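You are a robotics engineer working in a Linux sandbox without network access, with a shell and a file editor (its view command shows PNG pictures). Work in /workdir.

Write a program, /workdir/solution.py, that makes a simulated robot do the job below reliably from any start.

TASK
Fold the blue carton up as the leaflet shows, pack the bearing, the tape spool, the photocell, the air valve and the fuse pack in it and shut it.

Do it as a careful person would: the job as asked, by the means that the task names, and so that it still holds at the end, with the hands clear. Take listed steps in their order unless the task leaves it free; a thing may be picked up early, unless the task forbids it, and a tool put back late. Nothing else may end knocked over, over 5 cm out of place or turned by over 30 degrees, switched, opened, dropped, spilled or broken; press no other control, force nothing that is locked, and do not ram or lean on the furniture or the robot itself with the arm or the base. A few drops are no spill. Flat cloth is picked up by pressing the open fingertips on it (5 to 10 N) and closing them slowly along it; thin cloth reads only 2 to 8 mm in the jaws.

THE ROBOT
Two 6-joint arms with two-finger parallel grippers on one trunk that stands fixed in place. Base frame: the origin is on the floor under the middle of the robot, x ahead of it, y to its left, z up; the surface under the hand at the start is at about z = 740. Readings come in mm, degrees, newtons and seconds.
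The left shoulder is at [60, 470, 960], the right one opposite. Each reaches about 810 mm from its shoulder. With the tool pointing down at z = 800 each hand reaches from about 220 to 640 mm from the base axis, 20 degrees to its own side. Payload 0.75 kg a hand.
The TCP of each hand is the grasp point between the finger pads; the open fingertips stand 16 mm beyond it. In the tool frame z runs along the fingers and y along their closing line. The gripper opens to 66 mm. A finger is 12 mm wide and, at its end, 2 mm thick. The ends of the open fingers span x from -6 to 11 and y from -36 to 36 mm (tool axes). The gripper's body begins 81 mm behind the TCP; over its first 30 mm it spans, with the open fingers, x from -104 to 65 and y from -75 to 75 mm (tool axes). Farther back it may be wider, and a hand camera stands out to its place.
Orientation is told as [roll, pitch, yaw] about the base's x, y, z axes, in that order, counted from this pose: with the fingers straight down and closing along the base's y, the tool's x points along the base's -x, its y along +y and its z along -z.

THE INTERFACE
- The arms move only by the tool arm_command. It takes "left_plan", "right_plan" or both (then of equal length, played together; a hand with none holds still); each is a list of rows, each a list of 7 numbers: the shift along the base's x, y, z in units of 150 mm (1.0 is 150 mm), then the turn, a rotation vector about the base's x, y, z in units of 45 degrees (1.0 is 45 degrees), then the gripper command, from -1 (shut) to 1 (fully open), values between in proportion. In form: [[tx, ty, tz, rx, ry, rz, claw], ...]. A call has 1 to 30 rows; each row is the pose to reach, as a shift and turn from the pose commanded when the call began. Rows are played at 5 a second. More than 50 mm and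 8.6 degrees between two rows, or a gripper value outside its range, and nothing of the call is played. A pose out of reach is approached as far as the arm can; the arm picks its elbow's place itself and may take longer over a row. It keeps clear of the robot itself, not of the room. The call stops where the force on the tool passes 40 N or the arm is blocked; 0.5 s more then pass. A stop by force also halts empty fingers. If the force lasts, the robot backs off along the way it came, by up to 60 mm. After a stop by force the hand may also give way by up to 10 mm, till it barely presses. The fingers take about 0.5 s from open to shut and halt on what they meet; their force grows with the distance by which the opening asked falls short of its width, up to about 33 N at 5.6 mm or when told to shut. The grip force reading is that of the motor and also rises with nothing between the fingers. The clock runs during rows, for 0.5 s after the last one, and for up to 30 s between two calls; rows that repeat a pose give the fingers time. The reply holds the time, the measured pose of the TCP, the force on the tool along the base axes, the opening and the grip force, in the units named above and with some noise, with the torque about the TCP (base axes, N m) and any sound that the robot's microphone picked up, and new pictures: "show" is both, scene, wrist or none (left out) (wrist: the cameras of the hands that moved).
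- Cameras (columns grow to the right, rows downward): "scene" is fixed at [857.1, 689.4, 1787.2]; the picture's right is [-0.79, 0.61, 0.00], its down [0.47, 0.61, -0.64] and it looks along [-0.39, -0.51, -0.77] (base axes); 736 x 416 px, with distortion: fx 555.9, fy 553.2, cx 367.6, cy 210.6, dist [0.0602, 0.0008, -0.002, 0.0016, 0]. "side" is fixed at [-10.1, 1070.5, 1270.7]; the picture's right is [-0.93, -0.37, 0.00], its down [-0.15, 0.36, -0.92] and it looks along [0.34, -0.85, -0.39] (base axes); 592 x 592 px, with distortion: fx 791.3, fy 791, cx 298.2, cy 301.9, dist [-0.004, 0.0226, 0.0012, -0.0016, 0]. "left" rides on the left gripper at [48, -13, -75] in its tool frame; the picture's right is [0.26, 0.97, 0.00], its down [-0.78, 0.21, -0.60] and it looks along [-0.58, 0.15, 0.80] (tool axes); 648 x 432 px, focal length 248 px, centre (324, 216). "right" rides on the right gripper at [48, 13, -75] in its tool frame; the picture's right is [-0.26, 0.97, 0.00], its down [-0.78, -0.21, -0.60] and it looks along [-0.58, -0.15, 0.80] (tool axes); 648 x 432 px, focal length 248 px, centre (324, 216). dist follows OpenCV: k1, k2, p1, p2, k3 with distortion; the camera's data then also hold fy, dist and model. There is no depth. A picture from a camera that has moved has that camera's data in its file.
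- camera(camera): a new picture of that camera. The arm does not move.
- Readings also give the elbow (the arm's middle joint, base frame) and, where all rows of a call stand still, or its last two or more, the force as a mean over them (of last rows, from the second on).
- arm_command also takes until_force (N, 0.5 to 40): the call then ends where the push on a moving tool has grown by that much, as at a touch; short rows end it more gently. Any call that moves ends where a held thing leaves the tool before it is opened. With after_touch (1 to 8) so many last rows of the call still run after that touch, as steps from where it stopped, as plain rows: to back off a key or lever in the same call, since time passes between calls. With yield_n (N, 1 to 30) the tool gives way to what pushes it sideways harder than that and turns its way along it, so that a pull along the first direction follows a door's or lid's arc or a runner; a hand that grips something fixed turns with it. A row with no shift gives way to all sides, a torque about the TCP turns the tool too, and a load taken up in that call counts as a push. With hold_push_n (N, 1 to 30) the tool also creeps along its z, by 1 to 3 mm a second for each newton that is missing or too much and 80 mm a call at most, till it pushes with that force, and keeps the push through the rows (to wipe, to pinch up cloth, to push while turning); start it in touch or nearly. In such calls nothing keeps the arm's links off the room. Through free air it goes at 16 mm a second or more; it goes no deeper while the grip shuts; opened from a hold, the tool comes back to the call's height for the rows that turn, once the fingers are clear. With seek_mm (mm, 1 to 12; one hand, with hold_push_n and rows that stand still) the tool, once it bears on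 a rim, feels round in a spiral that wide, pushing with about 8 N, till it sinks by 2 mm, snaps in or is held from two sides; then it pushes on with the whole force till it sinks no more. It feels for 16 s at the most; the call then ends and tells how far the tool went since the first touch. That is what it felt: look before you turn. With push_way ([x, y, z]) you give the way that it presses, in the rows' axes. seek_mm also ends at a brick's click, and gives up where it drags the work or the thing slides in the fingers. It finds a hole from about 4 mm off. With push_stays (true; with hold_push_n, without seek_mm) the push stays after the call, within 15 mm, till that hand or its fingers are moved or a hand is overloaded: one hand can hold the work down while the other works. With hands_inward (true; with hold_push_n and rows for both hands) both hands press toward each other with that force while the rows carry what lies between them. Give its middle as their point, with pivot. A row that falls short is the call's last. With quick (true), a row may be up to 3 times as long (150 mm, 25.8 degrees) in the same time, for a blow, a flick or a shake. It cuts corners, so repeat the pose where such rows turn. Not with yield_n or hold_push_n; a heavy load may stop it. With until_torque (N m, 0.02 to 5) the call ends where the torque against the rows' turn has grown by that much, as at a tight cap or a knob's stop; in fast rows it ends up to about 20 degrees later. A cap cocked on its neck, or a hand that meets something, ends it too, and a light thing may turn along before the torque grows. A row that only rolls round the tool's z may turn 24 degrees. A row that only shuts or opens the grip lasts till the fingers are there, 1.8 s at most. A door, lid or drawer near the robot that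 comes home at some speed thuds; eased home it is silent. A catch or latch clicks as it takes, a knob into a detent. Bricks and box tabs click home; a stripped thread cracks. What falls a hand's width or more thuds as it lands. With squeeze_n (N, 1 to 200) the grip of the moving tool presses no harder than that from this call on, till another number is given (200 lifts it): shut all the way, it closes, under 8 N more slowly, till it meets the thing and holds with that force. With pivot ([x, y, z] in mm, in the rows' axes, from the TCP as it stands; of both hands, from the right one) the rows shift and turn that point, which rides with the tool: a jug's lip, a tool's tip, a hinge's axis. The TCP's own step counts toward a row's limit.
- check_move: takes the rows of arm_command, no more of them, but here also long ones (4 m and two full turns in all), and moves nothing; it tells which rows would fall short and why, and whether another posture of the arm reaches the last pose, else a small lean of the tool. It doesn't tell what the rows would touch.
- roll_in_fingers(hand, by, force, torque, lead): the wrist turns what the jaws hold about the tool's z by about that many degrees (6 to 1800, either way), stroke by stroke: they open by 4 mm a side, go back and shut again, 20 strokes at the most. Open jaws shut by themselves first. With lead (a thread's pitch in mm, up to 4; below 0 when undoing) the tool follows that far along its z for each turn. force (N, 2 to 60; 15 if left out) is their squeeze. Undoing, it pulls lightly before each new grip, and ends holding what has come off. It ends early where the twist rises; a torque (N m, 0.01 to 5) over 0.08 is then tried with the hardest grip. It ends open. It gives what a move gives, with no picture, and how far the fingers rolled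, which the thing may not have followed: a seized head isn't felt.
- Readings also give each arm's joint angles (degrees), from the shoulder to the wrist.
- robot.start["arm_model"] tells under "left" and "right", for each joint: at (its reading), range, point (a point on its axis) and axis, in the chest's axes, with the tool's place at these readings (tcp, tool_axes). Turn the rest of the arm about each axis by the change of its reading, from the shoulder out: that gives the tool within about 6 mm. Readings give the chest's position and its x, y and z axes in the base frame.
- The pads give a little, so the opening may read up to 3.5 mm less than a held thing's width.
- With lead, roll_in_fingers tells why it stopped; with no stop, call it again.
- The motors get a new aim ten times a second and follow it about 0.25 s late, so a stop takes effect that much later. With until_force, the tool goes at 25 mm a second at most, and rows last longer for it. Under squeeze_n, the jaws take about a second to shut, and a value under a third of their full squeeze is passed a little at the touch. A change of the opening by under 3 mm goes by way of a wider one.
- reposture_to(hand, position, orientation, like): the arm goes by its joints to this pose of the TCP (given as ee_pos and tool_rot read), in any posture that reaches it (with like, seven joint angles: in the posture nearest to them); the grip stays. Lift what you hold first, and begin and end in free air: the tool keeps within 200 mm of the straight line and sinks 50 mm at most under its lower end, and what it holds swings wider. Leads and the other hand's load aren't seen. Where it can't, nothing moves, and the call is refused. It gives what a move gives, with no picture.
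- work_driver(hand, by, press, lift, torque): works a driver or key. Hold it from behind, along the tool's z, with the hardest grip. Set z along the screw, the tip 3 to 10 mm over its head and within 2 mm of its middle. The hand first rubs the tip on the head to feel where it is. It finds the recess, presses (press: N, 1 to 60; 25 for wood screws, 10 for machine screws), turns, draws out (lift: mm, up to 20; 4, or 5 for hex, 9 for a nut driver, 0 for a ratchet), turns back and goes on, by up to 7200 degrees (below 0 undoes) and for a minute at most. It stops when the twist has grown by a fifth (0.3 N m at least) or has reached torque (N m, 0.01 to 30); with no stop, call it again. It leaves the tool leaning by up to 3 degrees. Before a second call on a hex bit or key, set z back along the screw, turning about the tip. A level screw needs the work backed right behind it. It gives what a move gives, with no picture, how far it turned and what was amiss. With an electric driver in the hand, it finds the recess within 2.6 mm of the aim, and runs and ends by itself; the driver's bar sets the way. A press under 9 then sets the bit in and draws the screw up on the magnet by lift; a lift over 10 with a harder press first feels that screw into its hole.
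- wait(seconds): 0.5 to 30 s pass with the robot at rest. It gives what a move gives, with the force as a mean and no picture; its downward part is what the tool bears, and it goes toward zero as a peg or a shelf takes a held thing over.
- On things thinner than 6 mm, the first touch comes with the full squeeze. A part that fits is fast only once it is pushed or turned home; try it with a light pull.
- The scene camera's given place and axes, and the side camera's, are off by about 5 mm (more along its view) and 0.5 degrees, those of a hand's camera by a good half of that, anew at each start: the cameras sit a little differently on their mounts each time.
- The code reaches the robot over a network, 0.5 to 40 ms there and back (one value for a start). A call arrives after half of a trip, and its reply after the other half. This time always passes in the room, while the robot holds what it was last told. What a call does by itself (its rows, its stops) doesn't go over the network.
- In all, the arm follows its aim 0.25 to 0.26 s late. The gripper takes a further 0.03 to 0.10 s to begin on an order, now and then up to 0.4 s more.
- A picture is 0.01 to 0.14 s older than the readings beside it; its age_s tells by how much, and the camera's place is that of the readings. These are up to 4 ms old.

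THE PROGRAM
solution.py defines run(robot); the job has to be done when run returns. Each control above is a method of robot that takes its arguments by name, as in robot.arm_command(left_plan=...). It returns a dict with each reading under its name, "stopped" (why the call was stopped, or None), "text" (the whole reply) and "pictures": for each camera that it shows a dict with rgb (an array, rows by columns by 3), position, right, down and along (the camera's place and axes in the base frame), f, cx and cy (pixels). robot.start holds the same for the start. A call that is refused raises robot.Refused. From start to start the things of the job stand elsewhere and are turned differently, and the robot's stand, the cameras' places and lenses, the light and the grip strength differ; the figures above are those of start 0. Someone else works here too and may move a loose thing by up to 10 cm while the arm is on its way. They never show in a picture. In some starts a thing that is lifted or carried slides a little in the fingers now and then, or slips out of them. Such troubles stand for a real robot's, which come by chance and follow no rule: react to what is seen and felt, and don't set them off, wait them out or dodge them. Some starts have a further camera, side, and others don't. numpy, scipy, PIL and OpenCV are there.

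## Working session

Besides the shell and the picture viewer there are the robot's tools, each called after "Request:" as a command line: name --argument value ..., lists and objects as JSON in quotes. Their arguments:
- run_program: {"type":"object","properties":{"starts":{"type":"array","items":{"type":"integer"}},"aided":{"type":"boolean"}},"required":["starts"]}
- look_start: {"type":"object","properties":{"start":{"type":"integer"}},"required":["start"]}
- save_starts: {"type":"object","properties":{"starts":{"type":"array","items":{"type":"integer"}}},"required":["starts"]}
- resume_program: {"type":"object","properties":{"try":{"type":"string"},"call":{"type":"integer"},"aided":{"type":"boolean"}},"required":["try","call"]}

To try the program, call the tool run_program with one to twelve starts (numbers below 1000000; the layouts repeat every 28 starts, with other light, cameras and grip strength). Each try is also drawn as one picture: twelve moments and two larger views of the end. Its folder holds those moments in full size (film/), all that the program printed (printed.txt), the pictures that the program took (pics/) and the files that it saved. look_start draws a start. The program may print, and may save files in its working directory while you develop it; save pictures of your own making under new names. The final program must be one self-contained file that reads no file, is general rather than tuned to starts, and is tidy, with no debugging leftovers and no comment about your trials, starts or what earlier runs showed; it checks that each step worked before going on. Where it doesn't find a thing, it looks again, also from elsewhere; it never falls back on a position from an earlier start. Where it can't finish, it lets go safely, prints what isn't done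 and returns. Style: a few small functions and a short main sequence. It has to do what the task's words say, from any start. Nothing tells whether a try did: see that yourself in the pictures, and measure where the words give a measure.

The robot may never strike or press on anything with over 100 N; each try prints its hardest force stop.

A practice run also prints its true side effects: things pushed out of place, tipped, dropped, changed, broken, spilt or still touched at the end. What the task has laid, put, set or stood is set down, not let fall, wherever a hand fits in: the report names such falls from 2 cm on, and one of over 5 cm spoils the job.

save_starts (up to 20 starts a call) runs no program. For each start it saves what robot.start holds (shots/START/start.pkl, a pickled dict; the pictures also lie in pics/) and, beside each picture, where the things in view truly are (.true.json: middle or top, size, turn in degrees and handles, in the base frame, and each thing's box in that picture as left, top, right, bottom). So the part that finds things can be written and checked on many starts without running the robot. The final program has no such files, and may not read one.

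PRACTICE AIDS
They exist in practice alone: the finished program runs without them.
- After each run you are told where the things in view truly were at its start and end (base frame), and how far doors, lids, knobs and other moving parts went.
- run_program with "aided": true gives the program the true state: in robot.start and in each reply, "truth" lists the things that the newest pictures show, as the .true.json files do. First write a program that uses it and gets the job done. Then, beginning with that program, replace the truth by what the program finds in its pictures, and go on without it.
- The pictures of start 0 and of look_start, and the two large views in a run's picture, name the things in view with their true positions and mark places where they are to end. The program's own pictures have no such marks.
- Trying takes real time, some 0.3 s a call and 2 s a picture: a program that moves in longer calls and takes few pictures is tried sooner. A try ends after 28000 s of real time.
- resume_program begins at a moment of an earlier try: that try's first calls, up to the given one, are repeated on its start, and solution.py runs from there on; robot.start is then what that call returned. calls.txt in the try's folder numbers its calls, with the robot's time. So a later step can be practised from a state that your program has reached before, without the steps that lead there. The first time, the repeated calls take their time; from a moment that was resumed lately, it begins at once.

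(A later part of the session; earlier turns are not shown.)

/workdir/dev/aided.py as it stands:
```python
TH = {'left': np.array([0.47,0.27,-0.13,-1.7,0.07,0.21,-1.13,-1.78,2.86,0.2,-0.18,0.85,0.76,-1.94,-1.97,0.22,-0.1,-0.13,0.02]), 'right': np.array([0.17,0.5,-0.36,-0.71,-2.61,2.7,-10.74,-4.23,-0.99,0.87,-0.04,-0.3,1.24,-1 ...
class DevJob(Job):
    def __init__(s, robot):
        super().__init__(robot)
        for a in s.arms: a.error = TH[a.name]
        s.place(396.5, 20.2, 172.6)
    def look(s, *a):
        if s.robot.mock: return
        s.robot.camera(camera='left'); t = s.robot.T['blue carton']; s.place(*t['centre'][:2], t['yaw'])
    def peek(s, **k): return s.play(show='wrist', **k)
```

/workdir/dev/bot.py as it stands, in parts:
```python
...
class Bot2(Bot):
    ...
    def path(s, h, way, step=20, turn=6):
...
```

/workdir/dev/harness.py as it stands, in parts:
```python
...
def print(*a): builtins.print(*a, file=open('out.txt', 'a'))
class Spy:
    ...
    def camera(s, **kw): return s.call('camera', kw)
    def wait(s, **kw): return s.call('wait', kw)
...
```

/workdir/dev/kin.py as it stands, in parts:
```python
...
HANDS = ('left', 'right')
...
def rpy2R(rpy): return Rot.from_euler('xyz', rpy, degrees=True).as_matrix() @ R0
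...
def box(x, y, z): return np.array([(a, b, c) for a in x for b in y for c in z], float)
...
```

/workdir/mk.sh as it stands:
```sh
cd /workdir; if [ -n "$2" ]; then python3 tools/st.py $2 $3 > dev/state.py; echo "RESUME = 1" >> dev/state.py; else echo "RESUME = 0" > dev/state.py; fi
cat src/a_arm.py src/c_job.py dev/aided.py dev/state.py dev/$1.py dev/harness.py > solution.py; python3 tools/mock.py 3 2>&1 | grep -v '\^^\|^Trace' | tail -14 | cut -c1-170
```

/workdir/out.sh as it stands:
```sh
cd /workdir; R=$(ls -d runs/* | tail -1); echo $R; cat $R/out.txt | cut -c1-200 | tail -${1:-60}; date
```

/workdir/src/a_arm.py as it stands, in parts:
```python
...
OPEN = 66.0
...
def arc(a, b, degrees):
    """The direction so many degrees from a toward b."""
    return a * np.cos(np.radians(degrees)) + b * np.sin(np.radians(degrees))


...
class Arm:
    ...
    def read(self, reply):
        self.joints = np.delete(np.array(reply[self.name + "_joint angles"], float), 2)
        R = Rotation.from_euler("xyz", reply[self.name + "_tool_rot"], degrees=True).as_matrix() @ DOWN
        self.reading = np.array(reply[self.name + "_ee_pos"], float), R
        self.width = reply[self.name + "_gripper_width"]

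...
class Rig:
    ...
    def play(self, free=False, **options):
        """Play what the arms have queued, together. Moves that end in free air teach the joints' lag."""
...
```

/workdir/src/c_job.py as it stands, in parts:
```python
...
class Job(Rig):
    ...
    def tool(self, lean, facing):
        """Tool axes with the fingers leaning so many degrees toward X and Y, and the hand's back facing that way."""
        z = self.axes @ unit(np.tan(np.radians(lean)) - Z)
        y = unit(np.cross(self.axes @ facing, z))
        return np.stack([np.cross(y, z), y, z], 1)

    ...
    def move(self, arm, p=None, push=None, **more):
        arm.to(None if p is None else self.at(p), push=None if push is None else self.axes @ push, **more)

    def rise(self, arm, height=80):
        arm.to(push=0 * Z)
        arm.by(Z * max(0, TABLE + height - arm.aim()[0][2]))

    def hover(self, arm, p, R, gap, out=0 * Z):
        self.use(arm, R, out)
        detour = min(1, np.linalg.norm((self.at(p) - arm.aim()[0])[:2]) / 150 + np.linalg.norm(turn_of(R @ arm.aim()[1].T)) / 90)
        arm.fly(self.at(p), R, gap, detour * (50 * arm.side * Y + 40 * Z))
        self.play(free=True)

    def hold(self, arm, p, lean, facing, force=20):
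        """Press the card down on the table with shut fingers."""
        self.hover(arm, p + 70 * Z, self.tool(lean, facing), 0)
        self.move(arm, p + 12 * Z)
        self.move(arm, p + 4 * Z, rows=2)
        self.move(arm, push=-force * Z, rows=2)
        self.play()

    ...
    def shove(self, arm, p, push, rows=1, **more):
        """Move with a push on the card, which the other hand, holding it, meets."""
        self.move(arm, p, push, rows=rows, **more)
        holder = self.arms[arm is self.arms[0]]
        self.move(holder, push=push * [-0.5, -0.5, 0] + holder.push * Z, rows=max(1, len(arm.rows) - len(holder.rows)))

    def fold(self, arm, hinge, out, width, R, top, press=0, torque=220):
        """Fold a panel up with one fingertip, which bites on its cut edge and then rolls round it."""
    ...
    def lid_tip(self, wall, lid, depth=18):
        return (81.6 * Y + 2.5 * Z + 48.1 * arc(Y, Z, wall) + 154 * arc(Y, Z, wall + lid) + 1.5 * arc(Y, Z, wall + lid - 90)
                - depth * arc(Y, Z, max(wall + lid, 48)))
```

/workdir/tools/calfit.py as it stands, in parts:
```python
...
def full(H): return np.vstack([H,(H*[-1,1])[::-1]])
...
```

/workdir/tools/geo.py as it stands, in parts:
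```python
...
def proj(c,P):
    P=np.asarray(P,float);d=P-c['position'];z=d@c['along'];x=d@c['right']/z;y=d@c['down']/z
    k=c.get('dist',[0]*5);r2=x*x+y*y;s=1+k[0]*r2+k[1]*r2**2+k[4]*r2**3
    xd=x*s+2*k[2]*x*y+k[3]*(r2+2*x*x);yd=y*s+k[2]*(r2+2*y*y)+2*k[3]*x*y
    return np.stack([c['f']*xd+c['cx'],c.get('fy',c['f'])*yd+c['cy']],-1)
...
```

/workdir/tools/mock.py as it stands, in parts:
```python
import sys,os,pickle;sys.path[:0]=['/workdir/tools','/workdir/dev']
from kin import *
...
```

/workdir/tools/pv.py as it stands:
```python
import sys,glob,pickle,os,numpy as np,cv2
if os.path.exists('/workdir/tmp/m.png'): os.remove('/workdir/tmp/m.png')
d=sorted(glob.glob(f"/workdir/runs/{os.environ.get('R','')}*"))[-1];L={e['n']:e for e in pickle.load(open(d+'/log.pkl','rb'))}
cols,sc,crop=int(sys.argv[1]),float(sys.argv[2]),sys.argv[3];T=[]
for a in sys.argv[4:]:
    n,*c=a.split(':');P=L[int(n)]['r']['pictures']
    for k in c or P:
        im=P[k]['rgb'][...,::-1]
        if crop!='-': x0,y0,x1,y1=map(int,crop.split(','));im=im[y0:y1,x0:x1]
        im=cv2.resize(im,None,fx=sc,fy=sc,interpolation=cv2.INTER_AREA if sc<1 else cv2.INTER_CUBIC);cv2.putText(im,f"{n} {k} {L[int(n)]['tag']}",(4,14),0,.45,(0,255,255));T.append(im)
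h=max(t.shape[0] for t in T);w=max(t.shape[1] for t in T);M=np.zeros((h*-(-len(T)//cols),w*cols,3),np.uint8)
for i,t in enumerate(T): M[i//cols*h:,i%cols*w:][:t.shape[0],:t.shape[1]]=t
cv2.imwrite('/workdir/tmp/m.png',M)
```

```bash
cd /workdir && cat > dev/f9.py <<'EOF'
def lidp(w, l, r, f=0, s=0):
    return 81.6*Y+1.5*Z+48.1*arc(Y,Z,w)+r*arc(Y,Z,w+l)+s*arc(Y,Z,w+l+f)+1.5*arc(Y,Z,w+l+f-90)
def up(j):
    F, B = j.front, j.back
    R = j.tool(-15*Y+8*X, -X)
    j.hover(B, 310*Y+70*Z, R, OPEN, Y)
    j.fold(B, 129.7*Y, Y, 155, j.tool(-30*Y+8*X, -X), 45)
    j.shove(B, j.lid_tip(0, 18)+25*Y+20*Z, 0*Z, R=j.tool(-42*Y, -X)); j.shove(B, j.lid_tip(0, 14)+20*Y, 0*Z); j.peek()
    for w in np.linspace(0, 94, 14):
        j.shove(B, j.lid_tip(w, min(40, 14+w)), 1.5*arc(Z,-Y,w+25)-np.interp(w,[10,40],[5,0])*arc(Y,Z,w+15), rows=3 if w == 0 else 1, step=30)
    j.peek()
    j.robot.camera(camera='side')
    for w in np.linspace(90, 20, 8):
        j.shove(B, j.lid_tip(w, 14+(w-35)/4), 0*Z, step=30)
    j.peek()
    j.robot.camera(camera='side')
def close(j):
    F, B = j.front, j.back
    j.move(B, j.lid_tip(20, 10)+20*X); j.play()
    j.rise(F, 100); j.hold(F, -80*Y+48*Z-60*X, 52*Y-5*X, Y, 9)
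    for w, l in np.linspace((35,14),(75,45),8): j.move(B, 20*X+j.lid_tip(w, l), 1*arc(Z,-Y,w+l), step=30)
    for w, l, r in np.linspace((80,52,130),(87,64,55),6): j.move(B, 20*X+lidp(w, l, r), 150/r*arc(Z,-Y,w+l), step=30)
    j.move(B, gap=0, R=j.tool(-32*Y, -X), rows=3); j.peek(); j.look()
    B.finger = -B.finger
    j.move(B, 20*X+lidp(88, 66, 55), gap=OPEN, rows=4, R=j.tool(-24*Y, -X)); j.move(B, R=j.tool(-36*Y, -X), rows=2);j.peek(); j.look()
    j.move(B, gap=62, rows=2); j.peek()
    j.move(F, push=0*Z); j.move(F, -110*Y+85*Z-60*X); j.play()
    j.hover(F, lidp(88,70,153.2,60,20)-25*Y, j.tool(45*Y, -X), 0)
    j.move(B, 20*X+lidp(88, 72, 55), R=j.tool(-30*Y, -X), rows=2); j.peek(); j.look()
    for f in range(60, 111, 10): j.move(F, lidp(88,72,153.2,f,20), (f-60)/6*arc(Y,Z,250+f))
    j.peek(); j.robot.camera(camera='side')
    for l in range(74, 83, 2):
        j.move(F, lidp(88,l,153.2,182-l,20)); j.move(B, 20*X+lidp(88, l, 55), R=j.tool((l-102)*Y, -X))
    j.peek(); j.robot.camera(camera='side')
    j.move(F, -95*Y+70*Z, 0*Z, rows=3); j.peek()
    j.move(B, 20*X+lidp(90, 91, 55), -10*Z, R=j.tool(-15*Y, -X), rows=4); j.peek(); j.look()
    j.move(F, -95*Y+95*Z); j.move(F, -55*Y+95*Z); j.move(F, -55*Y+50*Z, -8*Z); j.peek()
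    j.rise(B, 120); j.peek(); j.look()
    j.rise(F, 120); j.peek(); j.robot.wait(seconds=5)
    j.robot.camera(camera='side'); j.robot.camera(camera='scene')
def main(j):
    up(j); close(j)
EOF
sh mk.sh f9 042 125
```

```text
ok 157 calls 51 s
((133, 'hands'), (0, (8, 0)))
```

```bash
cd /workdir && sed -i 's/np.linspace(0, 94, 14)/np.linspace(0, 90, 14)/; s/min(40, 14+w)/min(32, 14+w)/; s/    R = j.tool(-15\*Y+8\*X, -X)/    j.move(F, R=j.tool(30*Y-10*X, -X)); j.play(); R = j.tool(-15*Y+8*X, -X)/' dev/f9.py && sh mk.sh f9 042 125
```

```text
MOCK call 126 left jump/stretch [ 43.2  34.6 103.   37.1  18.9  15.2] [ 41.4  34.6 105.6  59.2  17.9  -7.1]
ok 158 calls 52 s
```

```bash
cd /workdir && sed -i 's/30\*Y-10\*X/30*Y+6*X/' dev/f9.py && sh mk.sh f9 042 125
```

```text
ok 158 calls 51 s
```

Request:
resume_program --try "042_start3" --call 125 --aided true

```text
start 3: the program ran to its end; ended at 281 s after 4 calls; force stops 1, the hardest at 40 N; side effects: kit box inner is still touched; kit box flap is still touched; picture: runs/043_start3/film.png
truly, at the start (base frame, mm): blue carton middle [396.0, 20.0, 741.0], turned 173.0 degrees; bearing middle [374.0, 360.0, 749.0], turned -137.0 degrees; blue carton inside top [396.0, 19.0, 743.0], turned 173.0 degrees; tape spool middle [529.0, 282.0, 749.0], turned 66.0 degrees; photocell middle [266.0, 235.0, 749.0], turned -103.0 degrees; air valve middle [468.0, -368.0, 750.0], turned -5.0 degrees; fuse pack middle [299.0, -407.0, 749.0], turned -82.0 degrees; blue carton right front ear middle [291.0, 142.0, 741.0], turned to -0.0 degrees (shut 90.0, open 0.0); blue carton front wall middle [410.0, 125.0, 741.0], turned to -0.0 degrees (shut 90.0, open 0.0); blue carton wall top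 middle [414.0, 152.0, 741.0], turned to -0.0 degrees (shut 90.0, open 0.0); blue carton inner wall middle [417.0, 179.0, 741.0], turned to 0.0 degrees (shut 90.0, open 0.0); blue carton right side middle [277.0, 36.0, 741.0], turned to 0.0 degrees (shut 90.0, open 0.0); blue carton right lid wing middle [260.0, -173.0, 741.0], turned to 0.0 degrees (shut 90.0, open 0.0); blue carton lid middle [370.0, -184.0, 741.0], turned to 0.0 degrees (shut 90.0, open 0.0); blue carton back wall middle [383.0, -85.0, 741.0], turned to -0.0 degrees (shut 90.0, open 0.0); blue carton right back ear middle [263.0, -68.0, 741.0], turned to 0.0 degrees (shut 90.0, open 0.0)
truly, at the end (base frame, mm): blue carton middle [384.0, 62.0, 742.0], turned -179.0 degrees; bearing middle [374.0, 360.0, 749.0], turned -137.0 degrees; blue carton inside top [384.0, 60.0, 743.0], turned -179.0 degrees; tape spool middle [529.0, 282.0, 749.0], turned 66.0 degrees; photocell middle [266.0, 235.0, 749.0], turned -103.0 degrees; air valve middle [468.0, -368.0, 750.0], turned -5.0 degrees; fuse pack middle [299.0, -407.0, 749.0], turned -82.0 degrees; blue carton inner wall middle [382.0, 136.0, 767.0], turned to 99.1 degrees (shut 90.0, open 0.0); blue carton lid middle [388.0, -145.0, 741.0], turned to 0.4 degrees (shut 90.0, open 0.0); blue carton lid flap middle [389.0, -206.0, 754.0], turned to 140.3 degrees (shut 90.0, open 0.0); blue carton front wall middle [382.0, 143.0, 766.0], turned to 89.5 degrees (shut 90.0, open 0.0); blue carton wall top middle [382.0, 140.0, 790.0], turned to 80.0 degrees (shut 90.0, open 0.0); blue carton left front ear middle [449.0, 142.0, 766.0], turned to 89.6 degrees (shut 90.0, open 0.0); blue carton left side middle [480.0, 64.0, 766.0], turned to 89.5 degrees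 (shut 90.0, open 0.0); blue carton left lid wing middle [478.0, -146.0, 760.0], turned to 96.5 degrees (shut 90.0, open 0.0); blue carton right lid wing middle [296.0, -150.0, 760.0], turned to 88.9 degrees (shut 90.0, open 0.0)
truly, parts that move: blue carton right front ear turns from 90 (shut) to 0 (open) degrees: -0 at the start, -0 to -0 on the way, -0 at the end; blue carton front wall turns from 90 (shut) to 0 (open) degrees: -0 at the start, -0 to 89.5 on the way, 89.5 at the end; blue carton wall top turns from 90 (shut) to 0 (open) degrees: -0 at the start, -0 to 80 on the way, 80 at the end; blue carton inner wall turns from 90 (shut) to 0 (open) degrees: 0 at the start, 0 to 99.9 on the way, 99.1 at the end; blue carton right side turns from 90 (shut) to 0 (open) degrees: 0 at the start, 0 to 89.8 on the way, 89.7 at the end; blue carton right lid wing turns from 90 (shut) to 0 (open) degrees: 0 at the start, 0 to 172 on the way, 88.9 at the end; blue carton lid turns from 90 (shut) to 0 (open) degrees: 0 at the start, -0.1 to 0.4 on the way, 0.4 at the end; blue carton back wall turns from 90 (shut) to 0 (open) degrees: -0 at the start, -0.1 to 0.1 on the way, 0.1 at the end
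```

```bash
cd /workdir && sh out.sh
```

```text
runs/043_start3
126 up l -0,-9,5 e -0,1,1 F 6,-5,22 w0/25
127 hover r 1,311,68 e 1,1,-2 F -4,-1,1 w66/0
128 hover r -2,292,39 e -2,1,8 F 4,5,20 w65/0
129 fold r 3,258,23 e 3,-32,22 F -1,-1,-3 w66/0
129    !! stops so far: 1, the hardest at 40 N
129    !! stopped in row 5 (left hand): the force on the tool passed its limit at 40 N (the readings are from after the stop); the commanded pose is now the measured one
Traceback (most recent call last):
  File "solution.py", line 481, in run
    try: main(job)
         ~~~~^^^^^
  File "solution.py", line 435, in main
    up(j); close(j)
    ~~^^^
  File "solution.py", line 400, in up
    j.fold(B, 129.7*Y, Y, 155, j.tool(-30*Y+8*X, -X), 45)
    ~~~~~~^^^^^^^^^^^^^^^^^^^^^^^^^^^^^^^^^^^^^^^^^^^^^^^
  File "solution.py", line 298, in fold
    self.play()
    ~~~~~~~~~^^
  File "solution.py", line 200, in play
    raise Failed("the arm was stopped")
<run_path>.Failed: the arm was stopped

clock 281.4
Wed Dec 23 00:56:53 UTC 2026
```

```bash
cd /workdir && python3 - <<'EOF'
s=open('dev/f9.py').read()
a=s.index('def up');b=s.index('def close')
s=s[:a]+'''def up(j):
    F, B = j.front, j.back
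    j.move(F, R=j.tool(30*Y+6*X, -X)); j.play(); R = j.tool(-42*Y, -X)
    j.hover(B, 315*Y+70*Z, R, OPEN, Y)
    j.move(B, 305*Y+6*Z)
    j.shove(B, lidp(0,0,153.2,67,5), -4*Y, rows=3); j.peek()
    for w, l in [*np.linspace((0,0),(0,30),6), *np.linspace((5,32),(90,32),12)]:
        j.shove(B, lidp(w,l,153.2,67,5), -3*arc(Y,Z,w), step=30)
        if w == 5: j.peek()
    j.peek()
    j.robot.camera(camera='side')
    for w, l in np.linspace((90,32),(25,12),8): j.shove(B, lidp(w,l,153.2,67,5)+(90-w)/6*Y, 0*Z, step=30)
    j.peek()
    j.robot.camera(camera='side')
'''+s[b:]
open('dev/f9.py','w').write(s)
EOF
sh mk.sh f9 042 125
```

```text
ok 154 calls 44 s
```

Request:
resume_program --try "042_start3" --call 125 --aided true

```text
start 3: the program ran to its end; ended at 327 s after 34 calls; force stops 0; side effects: none; picture: runs/044_start3/film.png
truly, at the start (base frame, mm): blue carton middle [396.0, 20.0, 741.0], turned 173.0 degrees; bearing middle [374.0, 360.0, 749.0], turned -137.0 degrees; blue carton inside top [396.0, 19.0, 743.0], turned 173.0 degrees; tape spool middle [529.0, 282.0, 749.0], turned 66.0 degrees; photocell middle [266.0, 235.0, 749.0], turned -103.0 degrees; air valve middle [468.0, -368.0, 750.0], turned -5.0 degrees; fuse pack middle [299.0, -407.0, 749.0], turned -82.0 degrees; blue carton right front ear middle [291.0, 142.0, 741.0], turned to -0.0 degrees (shut 90.0, open 0.0); blue carton front wall middle [410.0, 125.0, 741.0], turned to -0.0 degrees (shut 90.0, open 0.0); blue carton wall top middle [414.0, 152.0, 741.0], turned to -0.0 degrees (shut 90.0, open 0.0); blue carton inner wall middle [417.0, 179.0, 741.0], turned to 0.0 degrees (shut 90.0, open 0.0); blue carton right side middle [277.0, 36.0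, 741.0], turned to 0.0 degrees (shut 90.0, open 0.0); blue carton right lid wing middle [260.0, -173.0, 741.0], turned to 0.0 degrees (shut 90.0, open 0.0); blue carton lid middle [370.0, -184.0, 741.0], turned to 0.0 degrees (shut 90.0, open 0.0); blue carton back wall middle [383.0, -85.0, 741.0], turned to -0.0 degrees (shut 90.0, open 0.0); blue carton right back ear middle [263.0, -68.0, 741.0], turned to 0.0 degrees (shut 90.0, open 0.0)
truly, at the end (base frame, mm): blue carton middle [390.0, 75.0, 742.0], turned -179.0 degrees; bearing middle [374.0, 360.0, 749.0], turned -137.0 degrees; blue carton inside top [390.0, 73.0, 743.0], turned -179.0 degrees; tape spool middle [529.0, 282.0, 749.0], turned 66.0 degrees; photocell middle [266.0, 235.0, 749.0], turned -103.0 degrees; air valve middle [468.0, -368.0, 750.0], turned -5.0 degrees; fuse pack middle [299.0, -407.0, 749.0], turned -82.0 degrees; blue carton wall top middle [388.0, 153.0, 790.0], turned to 79.7 degrees (shut 90.0, open 0.0); blue carton inner wall middle [388.0, 150.0, 767.0], turned to 99.3 degrees (shut 90.0, open 0.0); blue carton front wall middle [388.0, 157.0, 766.0], turned to 89.5 degrees (shut 90.0, open 0.0); blue carton right back ear middle [322.0, -5.0, 766.0], turned to 90.2 degrees (shut 90.0, open 0.0); blue carton left back ear middle [462.0, -4.0, 766.0], turned to 84.0 degrees (shut 90.0, open 0.0); blue carton back wall middle [392.0, -31.0, 742.0], turned to -0.0 degrees (shut 90.0, open 0.0); blue carton right side middle [293.0, 73.0, 766.0], turned to 89.7 degrees (shut 90.0, open 0.0); blue carton left side middle [487.0, 77.0, 766.0], turned to 89.4 degrees (shut 90.0, open 0.0); blue carton lid middle [395.0, -129.0, 760.0], turned to 14.0 degrees (shut 90.0,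 open 0.0)
truly, parts that move: blue carton right front ear turns from 90 (shut) to 0 (open) degrees: -0 at the start, -0 to -0 on the way, -0 at the end; blue carton front wall turns from 90 (shut) to 0 (open) degrees: -0 at the start, -0 to 90.5 on the way, 89.5 at the end; blue carton wall top turns from 90 (shut) to 0 (open) degrees: -0 at the start, -0 to 79.7 on the way, 79.7 at the end; blue carton inner wall turns from 90 (shut) to 0 (open) degrees: 0 at the start, 0 to 100 on the way, 99.3 at the end; blue carton right side turns from 90 (shut) to 0 (open) degrees: 0 at the start, 0 to 89.7 on the way, 89.7 at the end; blue carton right lid wing turns from 90 (shut) to 0 (open) degrees: 0 at the start, 0 to 88.9 on the way, 88.9 at the end; blue carton lid turns from 90 (shut) to 0 (open) degrees: 0 at the start, -0.1 to 25.3 on the way, 14 at the end; blue carton back wall turns from 90 (shut) to 0 (open) degrees: -0 at the start, -0.1 to 0.1 on the way, -0 at the end
```

```bash
cd /workdir && sh out.sh
```

```text
runs/044_start3
126 up l -0,-10,5 e -0,0,1 F 6,-5,22 w0/26
127 hover r 1,315,71 e 1,0,1 F -2,0,3 w66/0
128 up r 2,287,5 e 2,1,-1 F 7,7,3 w66/0 l -1,-9,5 e -1,1,1 F 5,-7,22 w0/26 [388, 75, 741, -179, 0] lf=68
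129 up r -1,254,104 e -1,2,1 F 2,5,-3 w66/0 l -1,-9,5 e -1,1,1 F 7,-6,21 w0/26 [389, 75, 741, -179, 0] lf=74 l=25
130 up r 5,-3,173 e 5,2,-8 F 8,10,-2 w66/0 l -1,-9,5 e -1,1,1 F 4,-4,22 w0/25 l=13
132 up r -0,258,119 e -0,-1,0 F -2,-0,2 w66/0 l -1,-9,5 e -1,1,1 F 4,-4,23 w0/26 lf=67
134 close r 20,248,82 e 0,-0,0 F -1,1,3 w66/0
135 hover l -59,-78,120 e 1,2,2 F 1,-1,2 w0/26
136 hold l -60,-77,53 e 0,3,1 F 4,-2,12 w0/26
137 close r 23,36,74 e 3,-1,-3 F 6,8,1 w0/26
139 close r 23,34,71 e 3,-0,-4 F -8,-7,-5 w66/0
141 close r 21,34,74 e 1,-1,-1 F 1,3,-3 w62/0
142 close l -62,-110,87 e -2,-0,2 F -6,3,-5 w0/26
143 hover l 1,-101,95 e 1,-1,-1 F 5,-3,2 w0/25
144 close r 24,31,67 e 4,-1,-3 F 6,7,2 w62/0 [389, 75, 742, -179, 0]
146 close l 11,-48,87 e 11,14,5 F 4,-2,2 w0/26
148 close r 23,29,57 e 3,-1,-4 F 7,9,1 w62/0 l 10,-54,61 e 10,15,4 F -2,2,2 w0/26
150 close l -1,-94,72 e -1,1,2 F -5,3,-6 w0/26
151 close r 25,34,33 e 5,7,-18 F 7,9,2 w62/0
153 close l 5,-55,47 e 5,-0,-3 F 7,-5,11 w0/26 [389, 75, 741, -179, 0] iw=99
154 close r 21,27,121 e 1,0,1 F -0,-0,-5 w62/0 [390, 75, 741, -179, 0]
156 close l -1,-54,121 e -2,1,1 F -0,0,-5 w0/26 [390, 75, 742, -179, 0]
clock 326.8
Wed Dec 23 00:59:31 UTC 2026
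```

```bash
cd /workdir && python3 - <<'EOF'
s=open('dev/f9.py').read()
a=s.index('def up');b=s.index('def close')
s=s[:a]+'''def up(j):
    F, B = j.front, j.back
    j.move(F, R=j.tool(30*Y+6*X, -X)); j.play(); R = j.tool(-42*Y, -X)
    j.hover(B, 315*Y+70*Z, R, OPEN, Y)
    j.move(B, 305*Y+5*Z)
    j.shove(B, lidp(0,0,153.2,67,4), -10*Y, rows=4); j.peek()
    for l in np.linspace(0,40,8):
        j.shove(B, lidp(0,l,153.2,67,4), -10*arc(Y,Z,l)+arc(Z,-Y,l), step=30)
    j.peek()
    j.shove(B, j.lid_tip(0, 18)+25*Y+20*Z, 0*Z); j.shove(B, j.lid_tip(0, 14)+20*Y, 0*Z); j.peek()
    for w in np.linspace(0, 90, 14):
        j.shove(B, j.lid_tip(w, min(30, 14+w)), 1.5*arc(Z,-Y,w+25)-np.interp(w,[10,40],[5,0])*arc(Y,Z,w+15), rows=3 if w == 0 else 1, step=30)
    j.peek()
    j.robot.camera(camera='side')
    for w in np.linspace(90, 20, 8):
        j.shove(B, j.lid_tip(w, 14+(w-35)/4), 0*Z, step=30)
    j.peek()
    j.robot.camera(camera='side')
'''+s[b:]
open('dev/f9.py','w').write(s)
EOF
sh mk.sh f9 042 125
```

```text
ok 155 calls 47 s
```

Request:
resume_program --try "042_start3" --call 125 --aided true

```text
start 3: the program ran to its end; ended at 331 s after 35 calls; force stops 0; side effects: kit box lid is still touched; picture: runs/045_start3/film.png
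truly, at the start (base frame, mm): blue carton middle [396.0, 20.0, 741.0], turned 173.0 degrees; bearing middle [374.0, 360.0, 749.0], turned -137.0 degrees; blue carton inside top [396.0, 19.0, 743.0], turned 173.0 degrees; tape spool middle [529.0, 282.0, 749.0], turned 66.0 degrees; photocell middle [266.0, 235.0, 749.0], turned -103.0 degrees; air valve middle [468.0, -368.0, 750.0], turned -5.0 degrees; fuse pack middle [299.0, -407.0, 749.0], turned -82.0 degrees; blue carton right front ear middle [291.0, 142.0, 741.0], turned to -0.0 degrees (shut 90.0, open 0.0); blue carton front wall middle [410.0, 125.0, 741.0], turned to -0.0 degrees (shut 90.0, open 0.0); blue carton wall top middle [414.0, 152.0, 741.0], turned to -0.0 degrees (shut 90.0, open 0.0); blue carton inner wall middle [417.0, 179.0, 741.0], turned to 0.0 degrees (shut 90.0, open 0.0); blue carton right side middle [277.0, 36.0, 741.0], turned to 0.0 degrees (shut 90.0, open 0.0); blue carton right lid wing middle [260.0, -173.0, 741.0], turned to 0.0 degrees (shut 90.0, open 0.0); blue carton lid middle [370.0, -184.0, 741.0], turned to 0.0 degrees (shut 90.0, open 0.0); blue carton back wall middle [383.0, -85.0, 741.0], turned to -0.0 degrees (shut 90.0, open 0.0); blue carton right back ear middle [263.0, -68.0, 741.0], turned to 0.0 degrees (shut 90.0, open 0.0)
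truly, at the end (base frame, mm): blue carton middle [404.0, 64.0, 741.0], turned 179.0 degrees; bearing middle [374.0, 360.0, 749.0], turned -137.0 degrees; blue carton inside top [404.0, 62.0, 743.0], turned 179.0 degrees; tape spool middle [529.0, 282.0, 749.0], turned 66.0 degrees; photocell middle [266.0, 235.0, 749.0], turned -103.0 degrees; air valve middle [468.0, -368.0, 750.0], turned -5.0 degrees; fuse pack middle [299.0, -407.0, 749.0], turned -82.0 degrees; blue carton lid middle [403.0, 31.0, 839.0], turned to 59.7 degrees (shut 90.0, open 0.0); blue carton lid flap middle [405.0, 108.0, 883.0], turned to 59.5 degrees (shut 90.0, open 0.0); blue carton wall top middle [405.0, 142.0, 790.0], turned to 79.6 degrees (shut 90.0, open 0.0); blue carton right lid wing middle [311.0, 47.0, 827.0], turned to 87.9 degrees (shut 90.0, open 0.0); blue carton inner wall middle [405.0, 139.0, 767.0], turned to 99.4 degrees (shut 90.0, open 0.0); blue carton front wall middle [405.0, 146.0, 766.0], turned to 89.5 degrees (shut 90.0, open 0.0); blue carton back wall middle [403.0, -22.0, 765.0], turned to 79.4 degrees (shut 90.0, open 0.0); blue carton right back ear middle [333.0, -13.0, 766.0], turned to 89.5 degrees (shut 90.0, open 0.0); blue carton left lid wing middle [494.0, 45.0, 827.0], turned to 94.9 degrees (shut 90.0, open 0.0)
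truly, parts that move: blue carton right front ear turns from 90 (shut) to 0 (open) degrees: -0 at the start, -0 to -0 on the way, -0 at the end; blue carton front wall turns from 90 (shut) to 0 (open) degrees: -0 at the start, -0 to 90.7 on the way, 89.5 at the end; blue carton wall top turns from 90 (shut) to 0 (open) degrees: -0 at the start, -0 to 79.6 on the way, 79.6 at the end; blue carton inner wall turns from 90 (shut) to 0 (open) degrees: 0 at the start, 0 to 99.9 on the way, 99.4 at the end; blue carton right side turns from 90 (shut) to 0 (open) degrees: 0 at the start, 0 to 89.7 on the way, 89.6 at the end; blue carton right lid wing turns from 90 (shut) to 0 (open) degrees: 0 at the start, 0 to 88.9 on the way, 87.9 at the end; blue carton lid turns from 90 (shut) to 0 (open) degrees: 0 at the start, -0.1 to 81.4 on the way, 59.7 at the end; blue carton back wall turns from 90 (shut) to 0 (open) degrees: -0 at the start, -0 to 90.7 on the way, 79.4 at the end
```

```bash
cd /workdir && sh out.sh
```

```text
runs/045_start3
126 up l -0,-10,5 e -0,0,1 F 6,-5,22 w0/26
127 hover r 1,316,70 e 1,1,0 F -3,-1,3 w66/0
128 up r 3,285,6 e 3,-1,1 F 9,13,6 w66/0 l -1,-9,5 e -1,1,1 F 5,-9,22 w0/26 [388, 75, 741, -179, 0] lf=93
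129 up r 2,246,104 e 2,-2,0 F -0,7,-2 w66/0 l -1,-10,5 e -1,0,1 F 2,-7,22 w0/26 [389, 75, 741, -179, 0] lf=96 l=40
130 up r 0,289,24 e 0,1,-0 F 3,2,3 w66/0 l -1,-10,5 e -1,0,1 F 4,-3,22 w0/26 lf=67 l=14
131 up r 2,13,168 e 2,-2,-1 F 9,10,-1 w66/0 l -1,-10,5 e -1,0,1 F 6,-5,23 w0/25 l=38 bw=85 lbe=89
133 up r 1,247,81 e 1,-1,-1 F -2,-0,3 w66/0 l -1,-9,5 e -1,1,1 F 3,-4,22 w0/26 l=14 lbe=84
135 close r 21,248,81 e 1,-1,-0 F -7,-4,-4 w66/0
136 hover l -59,-80,118 e 1,-0,0 F 3,-2,2 w0/25
137 hold l -60,-79,53 e 0,1,1 F 4,-3,12 w0/26
138 close r 23,33,78 e 3,-4,0 F 6,7,4 w0/23 l=64 bw=89
140 close r 25,28,92 e 5,-6,17 F 0,2,13 w66/0 [390, 76, 741, -179, 0] l=53 bw=91
142 close r 24,30,90 e 3,-5,15 F 10,13,11 w62/0 [391, 77, 741, -179, 0] iw=100
143 close l -60,-110,86 e -0,-0,1 F -6,3,-6 w0/25
144 hover l 1,-101,95 e 1,-0,-0 F 5,-1,3 w0/26
145 close r 21,25,85 e 1,-7,15 F 7,8,16 w61/0 [394, 80, 741, -179, 0] l=58 lbe=90
147 close l 1,-63,79 e 1,-1,-3 F 5,-8,-2 w0/26 [394, 81, 741, -179, 0] lf=94
149 close r 22,20,75 e 2,-10,15 F 7,7,13 w62/2 l 4,-63,57 e 4,6,1 F -3,-2,-0 w0/26 [395, 86, 741, -178, 0] lf=112 l=69
151 close l -2,-95,71 e -2,0,1 F -5,3,-5 w0/26 [396, 86, 741, -178, 0] lf=68
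152 close r 21,19,69 e 1,-8,19 F 10,13,24 w61/0 [397, 86, 741, -178, 0] lf=54 l=74
154 close l -15,-82,40 e -15,-27,-10 F 2,-16,5 w0/26 [409, 78, 744, -179, 2] lf=65 fw=91 l=81 rbe=93 lbe=93
155 close r 23,33,120 e -1,0,-0 F -0,1,-5 w61/0 [404, 62, 741, -180, 0] fw=90 l=60 lf=60 bw=81 rbe=90 llw=95
157 close l 8,-78,122 e -1,1,2 F 0,1,-4 w0/26 [404, 60, 741, -180, 0]
159 close [404, 64, 741, 179, 0]
clock 330.8
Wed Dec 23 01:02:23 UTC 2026
```

```bash
cd /workdir && python3 - <<'EOF'
s=open('dev/f9.py').read()
a=s.index('    j.move(B, gap=0, R');b=s.index('    j.move(F, push=0*Z)')
s=s[:a]+'''    j.peek()
    B.finger = -B.finger
    j.move(B, 20*X+lidp(88, 66, 110), R=j.tool(-17*Y, -X))
    j.move(B, 20*X+lidp(88, 66, 42)); j.peek()
    j.move(B, R=j.tool(-34*Y, -X), rows=2); j.move(B, 20*X+lidp(88, 66, 56)); j.peek(); j.look()
'''+s[b:]
s=s.replace("    up(j); close(j)","    close(j)").replace("lidp(88, 72, 55)","lidp(88, 72, 58)").replace("lidp(88, l, 55)","lidp(88, l, 58)").replace("lidp(90, 91, 55)","lidp(90, 91, 58)")
open('dev/f9.py','w').write(s)
EOF
sh mk.sh f9 045 134
```

```text
ok 155 calls 31 s
```

Request:
resume_program --try "045_start3" --call 134 --aided true

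```text
start 3: the program ran to its end; ended at 330 s after 25 calls; force stops 0; side effects: none; picture: runs/046_start3/film.png
truly, at the start (base frame, mm): blue carton middle [396.0, 20.0, 741.0], turned 173.0 degrees; bearing middle [374.0, 360.0, 749.0], turned -137.0 degrees; blue carton inside top [396.0, 19.0, 743.0], turned 173.0 degrees; tape spool middle [529.0, 282.0, 749.0], turned 66.0 degrees; photocell middle [266.0, 235.0, 749.0], turned -103.0 degrees; air valve middle [468.0, -368.0, 750.0], turned -5.0 degrees; fuse pack middle [299.0, -407.0, 749.0], turned -82.0 degrees; blue carton right front ear middle [291.0, 142.0, 741.0], turned to -0.0 degrees (shut 90.0, open 0.0); blue carton front wall middle [410.0, 125.0, 741.0], turned to -0.0 degrees (shut 90.0, open 0.0); blue carton wall top middle [414.0, 152.0, 741.0], turned to -0.0 degrees (shut 90.0, open 0.0); blue carton inner wall middle [417.0, 179.0, 741.0], turned to 0.0 degrees (shut 90.0, open 0.0); blue carton right side middle [277.0, 36.0, 741.0], turned to 0.0 degrees (shut 90.0, open 0.0); blue carton right lid wing middle [260.0, -173.0, 741.0], turned to 0.0 degrees (shut 90.0, open 0.0); blue carton lid middle [370.0, -184.0, 741.0], turned to 0.0 degrees (shut 90.0, open 0.0); blue carton back wall middle [383.0, -85.0, 741.0], turned to -0.0 degrees (shut 90.0, open 0.0); blue carton right back ear middle [263.0, -68.0, 741.0], turned to 0.0 degrees (shut 90.0, open 0.0)
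truly, at the end (base frame, mm): blue carton middle [392.0, 85.0, 741.0], turned -179.0 degrees; bearing middle [374.0, 360.0, 749.0], turned -137.0 degrees; blue carton inside top [393.0, 83.0, 743.0], turned -179.0 degrees; tape spool middle [529.0, 282.0, 749.0], turned 66.0 degrees; photocell middle [266.0, 235.0, 749.0], turned -103.0 degrees; air valve middle [468.0, -368.0, 750.0], turned -5.0 degrees; fuse pack middle [299.0, -407.0, 749.0], turned -82.0 degrees; blue carton wall top middle [391.0, 163.0, 790.0], turned to 79.2 degrees (shut 90.0, open 0.0); blue carton lid middle [393.0, 78.0, 787.0], turned to 94.1 degrees (shut 90.0, open 0.0); blue carton inner wall middle [391.0, 159.0, 767.0], turned to 99.8 degrees (shut 90.0, open 0.0); blue carton back wall middle [394.0, 2.0, 766.0], turned to 87.5 degrees (shut 90.0, open 0.0); blue carton lid flap middle [391.0, 155.0, 765.0], turned to 85.6 degrees (shut 90.0, open 0.0); blue carton front wall middle [391.0, 167.0, 766.0], turned to 89.5 degrees (shut 90.0, open 0.0); blue carton right lid wing middle [300.0, 78.0, 769.0], turned to 88.8 degrees (shut 90.0, open 0.0); blue carton right side middle [296.0, 83.0, 766.0], turned to 89.7 degrees (shut 90.0, open 0.0); blue carton left lid wing middle [483.0, 82.0, 769.0], turned to 96.2 degrees (shut 90.0, open 0.0)
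truly, parts that move: blue carton right front ear turns from 90 (shut) to 0 (open) degrees: -0 at the start, -0 to -0 on the way, -0 at the end; blue carton front wall turns from 90 (shut) to 0 (open) degrees: -0 at the start, -0 to 90.5 on the way, 89.5 at the end; blue carton wall top turns from 90 (shut) to 0 (open) degrees: -0 at the start, -0 to 79.2 on the way, 79.2 at the end; blue carton inner wall turns from 90 (shut) to 0 (open) degrees: 0 at the start, 0 to 99.9 on the way, 99.8 at the end; blue carton right side turns from 90 (shut) to 0 (open) degrees: 0 at the start, 0 to 89.7 on the way, 89.7 at the end; blue carton right lid wing turns from 90 (shut) to 0 (open) degrees: 0 at the start, 0 to 88.9 on the way, 88.8 at the end; blue carton lid turns from 90 (shut) to 0 (open) degrees: 0 at the start, -0.1 to 94.1 on the way, 94.1 at the end; blue carton back wall turns from 90 (shut) to 0 (open) degrees: -0 at the start, -0 to 90.6 on the way, 87.5 at the end
```

```bash
cd /workdir && sh out.sh
```

```text
runs/046_start3
135 close r 21,248,81 e 1,-1,-0 F -7,-4,-4 w66/0
136 hover l -58,-80,119 e 2,-0,1 F 4,-2,3 w0/26
137 hold l -60,-79,53 e -0,1,1 F 5,-2,12 w0/25
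138 close r 24,33,82 e 4,-4,4 F -8,-9,-1 w66/0 l=59 bw=90
139 close r 25,41,72 e 5,-5,3 F -8,-10,-0 w66/0 bw=85 l=72 lf=62 rbe=89
140 close r 23,36,73 e 3,2,-2 F 9,12,6 w66/0 bw=91 l=64 lbe=90
142 close l -62,-110,86 e -2,0,1 F -6,2,-4 w0/26
143 hover l 2,-102,96 e 2,-1,-0 F 5,-2,2 w0/26
144 close r 21,29,71 e 1,-1,-0 F 7,8,4 w66/0 [390, 81, 741, -179, 0] l=68
146 close l 2,-58,83 e 2,4,2 F 4,-7,3 w0/26 lf=123
148 close r 18,28,62 e -2,1,1 F 8,12,6 w66/0 l 2,-64,58 e 2,5,2 F -2,-4,2 w0/26 [393, 84, 741, -179, 0] l=79
150 close l -1,-95,71 e -1,-0,1 F -6,3,-5 w0/26 lf=96
151 close r 18,26,49 e -2,2,-1 F 7,12,15 w66/0 [392, 84, 741, -179, 0] l=92 lf=88 lbe=93
152 look rbe=90
153 close l 3,-57,47 e 3,-2,-3 F 4,-6,10 w0/26 [392, 85, 741, -179, 0]
154 close r 23,26,121 e 0,-0,1 F -1,0,-5 w66/0 [393, 85, 741, -179, 0] lf=86 l=94 bw=89
156 close l 1,-53,123 e -0,1,3 F -3,2,-4 w0/26 [392, 85, 741, -179, 0] bw=88 lbe=89
clock 330.2
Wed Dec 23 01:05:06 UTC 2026
```

```bash
cd /workdir && python3 tools/pv.py 3 1.5 100,230,400,440 147 149 158
```

```text
(no output)
```

View /workdir/tmp/m.png

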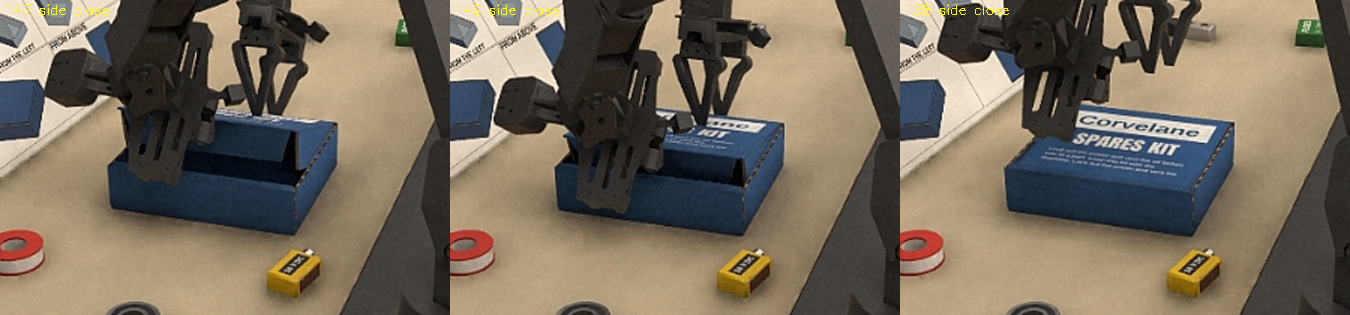

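```bash
cd /workdir && R=033 python3 tools/pv.py 3 0.85 - 21:right 21:left 31:right 35 38 44 53 71 68:right
```

```text
(no output)
```

View /workdir/tmp/m.png

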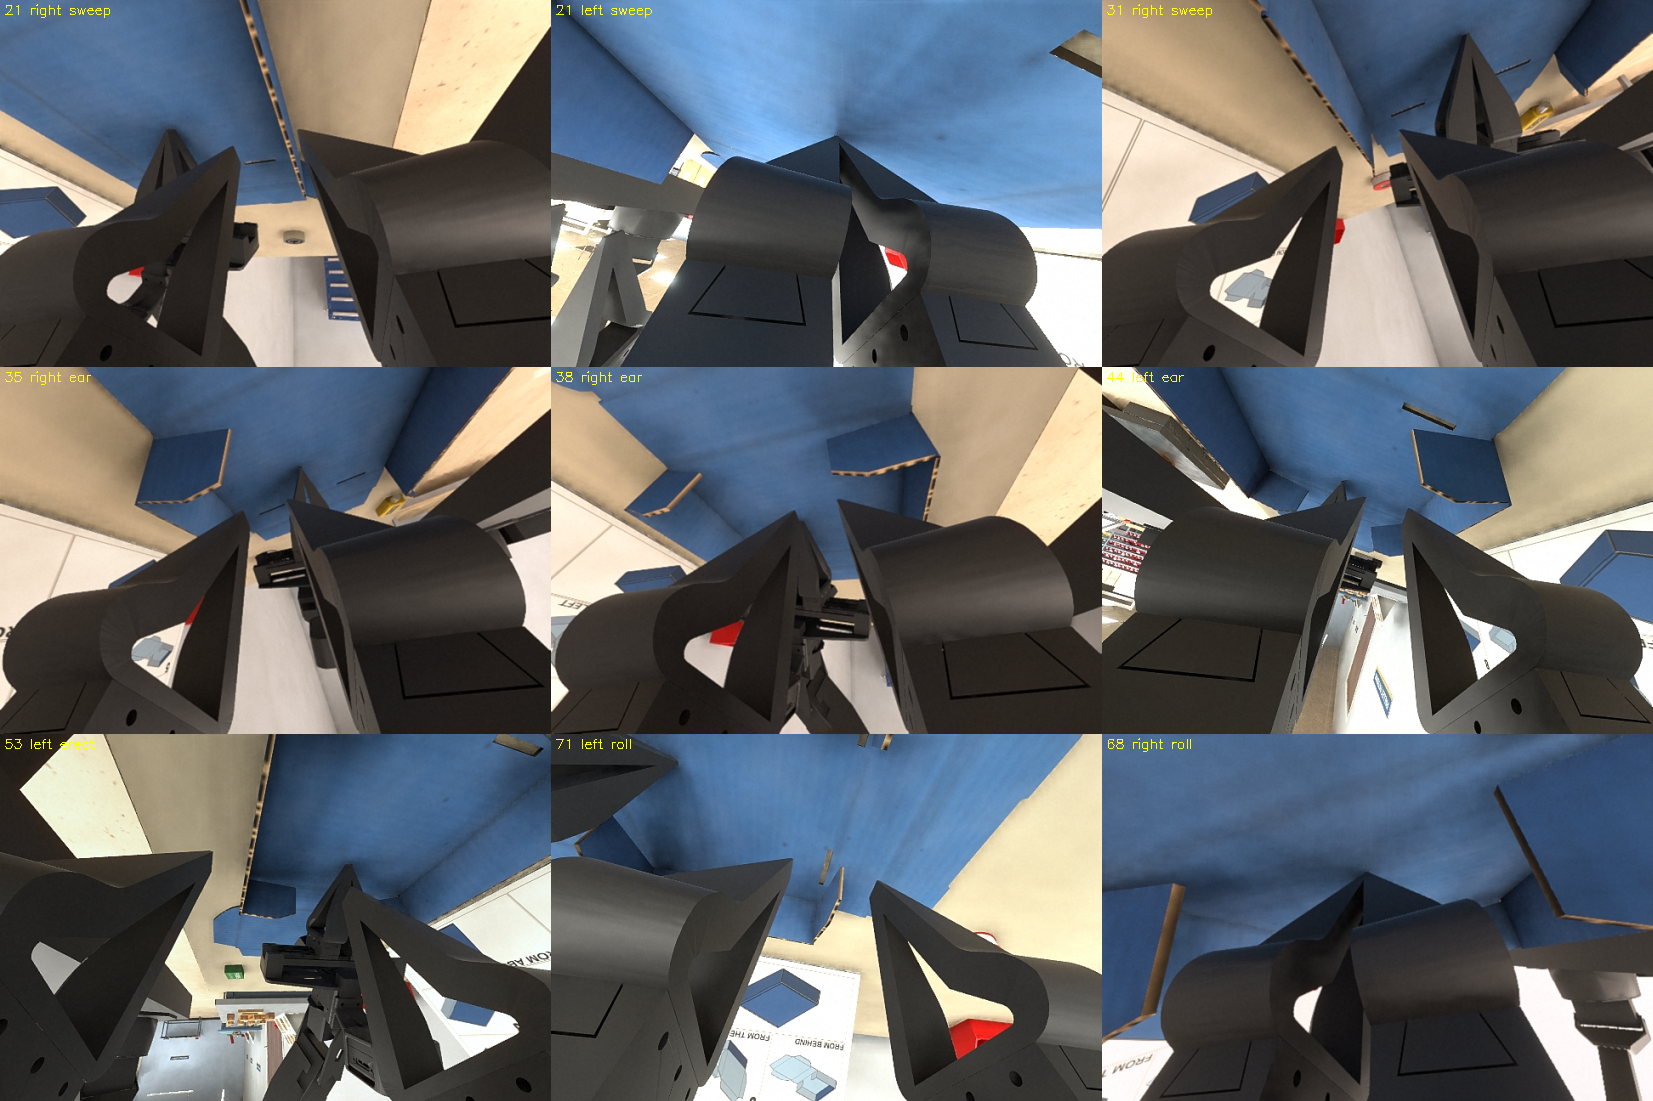

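```bash
cd /workdir && cat > tmp/top.py <<'EOF'
import sys;sys.path[:0]=['/workdir/tools']
from geo import *
import pickle
T=[]
xs=np.arange(800,120,-5);ys=np.arange(600,-600,-5)
G=np.stack([*np.meshgrid(xs,ys,indexing='ij'),np.full((len(xs),len(ys)),740)],-1)
for s in range(28):
    c=pickle.load(open(f'shots/{s}/start.pkl','rb'))['pictures']['scene'];u=proj(c,G).astype(np.float32)
    im=cv2.remap(c['rgb'][...,::-1],u[...,0],u[...,1],cv2.INTER_LINEAR)
    f=-1 if s in(20,26) else 1
    cv2.rectangle(im,((600-193*f)//5,(800-540)//5),((600+312*f)//5,(800-250)//5),(0,255,0));cv2.putText(im,str(s),(2,12),0,.45,(255,255,0));T.append(im)
cv2.imwrite('tmp/m.png',np.vstack([np.hstack(T[i:i+7]) for i in range(0,28,7)]))
EOF
python3 tmp/top.py
```

```text
(no output)
```

View /workdir/tmp/m.png

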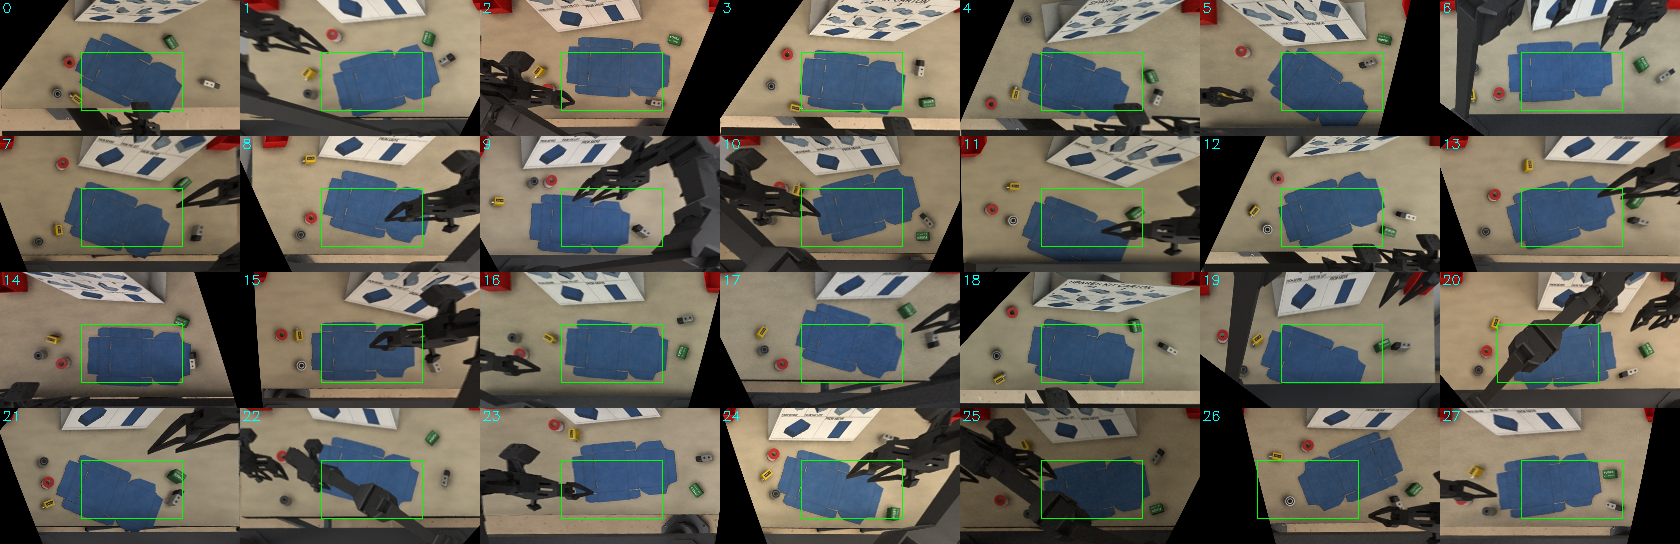

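```bash
cd /workdir && cat > tmp/ft.py <<'EOF'
import sys;sys.path[:0]=['/workdir/tools','/workdir/dev']
from geo import *
from kin import *
T=[]
for h in HANDS:
  row=[]
  for s in (3,15):
    r=pickle.load(open(f'shots/{s}/start.pkl','rb'));c=r['pictures'][h];R=rpy2R(r[h+'_tool_rot']);p=np.array(r[h+'_ee_pos'])
    print(s,h,R.T@(c['position']-p),[list(np.round(R.T@c[k],3)) for k in('right','down','along')],c['f'],c['cx'],c['cy'],c.keys())
    im=cv2.resize(c['rgb'][130:290,180:470,::-1],None,fx=3,fy=3,interpolation=cv2.INTER_CUBIC)
    for P in box((-1.5,9.5),(-33,33),(16,)):
        u=(proj(c,p+R@P)-[180,130])*3+1;cv2.circle(im,tuple(int(x) for x in u),2,(0,0,255),-1)
    row.append(im)
  T.append(np.hstack(row))
cv2.imwrite('tmp/m.png',np.vstack(T))
print([ (lambda c:(round(c['f']),c['rgb'].shape[:2]))(pickle.load(open(f'shots/{s}/start.pkl','rb'))['pictures']['left']) for s in range(0,28,3)])
EOF
python3 tmp/ft.py | sed 's/np.float64//g'
```

```text
3 left [ 48.6 -12.7 -74.2] [[(0.254), (0.967), (0.001)], [(-0.777), (0.205), (-0.595)], [(-0.576), (0.15), (0.803)]] 248.3 324.0 216.0 dict_keys(['position', 'right', 'down', 'along', 'f', 'cx', 'cy', 'age_s', 'rgb'])
15 left [ 48.2 -13.  -73.9] [[(0.256), (0.967), (0.001)], [(-0.775), (0.206), (-0.597)], [(-0.578), (0.153), (0.802)]] 248.3 324.0 216.0 dict_keys(['position', 'right', 'down', 'along', 'f', 'cx', 'cy', 'age_s', 'rgb'])
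3 right [ 48.6  13.1 -74.1] [[(-0.257), (0.966), (0.002)], [(-0.776), (-0.205), (-0.597)], [(-0.576), (-0.155), (0.803)]] 248.3 324.0 216.0 dict_keys(['position', 'right', 'down', 'along', 'f', 'cx', 'cy', 'age_s', 'rgb'])
15 right [ 48.5  12.3 -74.2] [[(-0.255), (0.967), (0.001)], [(-0.776), (-0.204), (-0.597)], [(-0.577), (-0.153), (0.802)]] 248.3 324.0 216.0 dict_keys(['position', 'right', 'down', 'along', 'f', 'cx', 'cy', 'age_s', 'rgb'])
[(248, (432, 648)), (248, (432, 648)), (248, (432, 648)), (248, (432, 648)), (248, (432, 648)), (248, (432, 648)), (248, (432, 648)), (248, (432, 648)), (248, (432, 648)), (248, (432, 648))]
```

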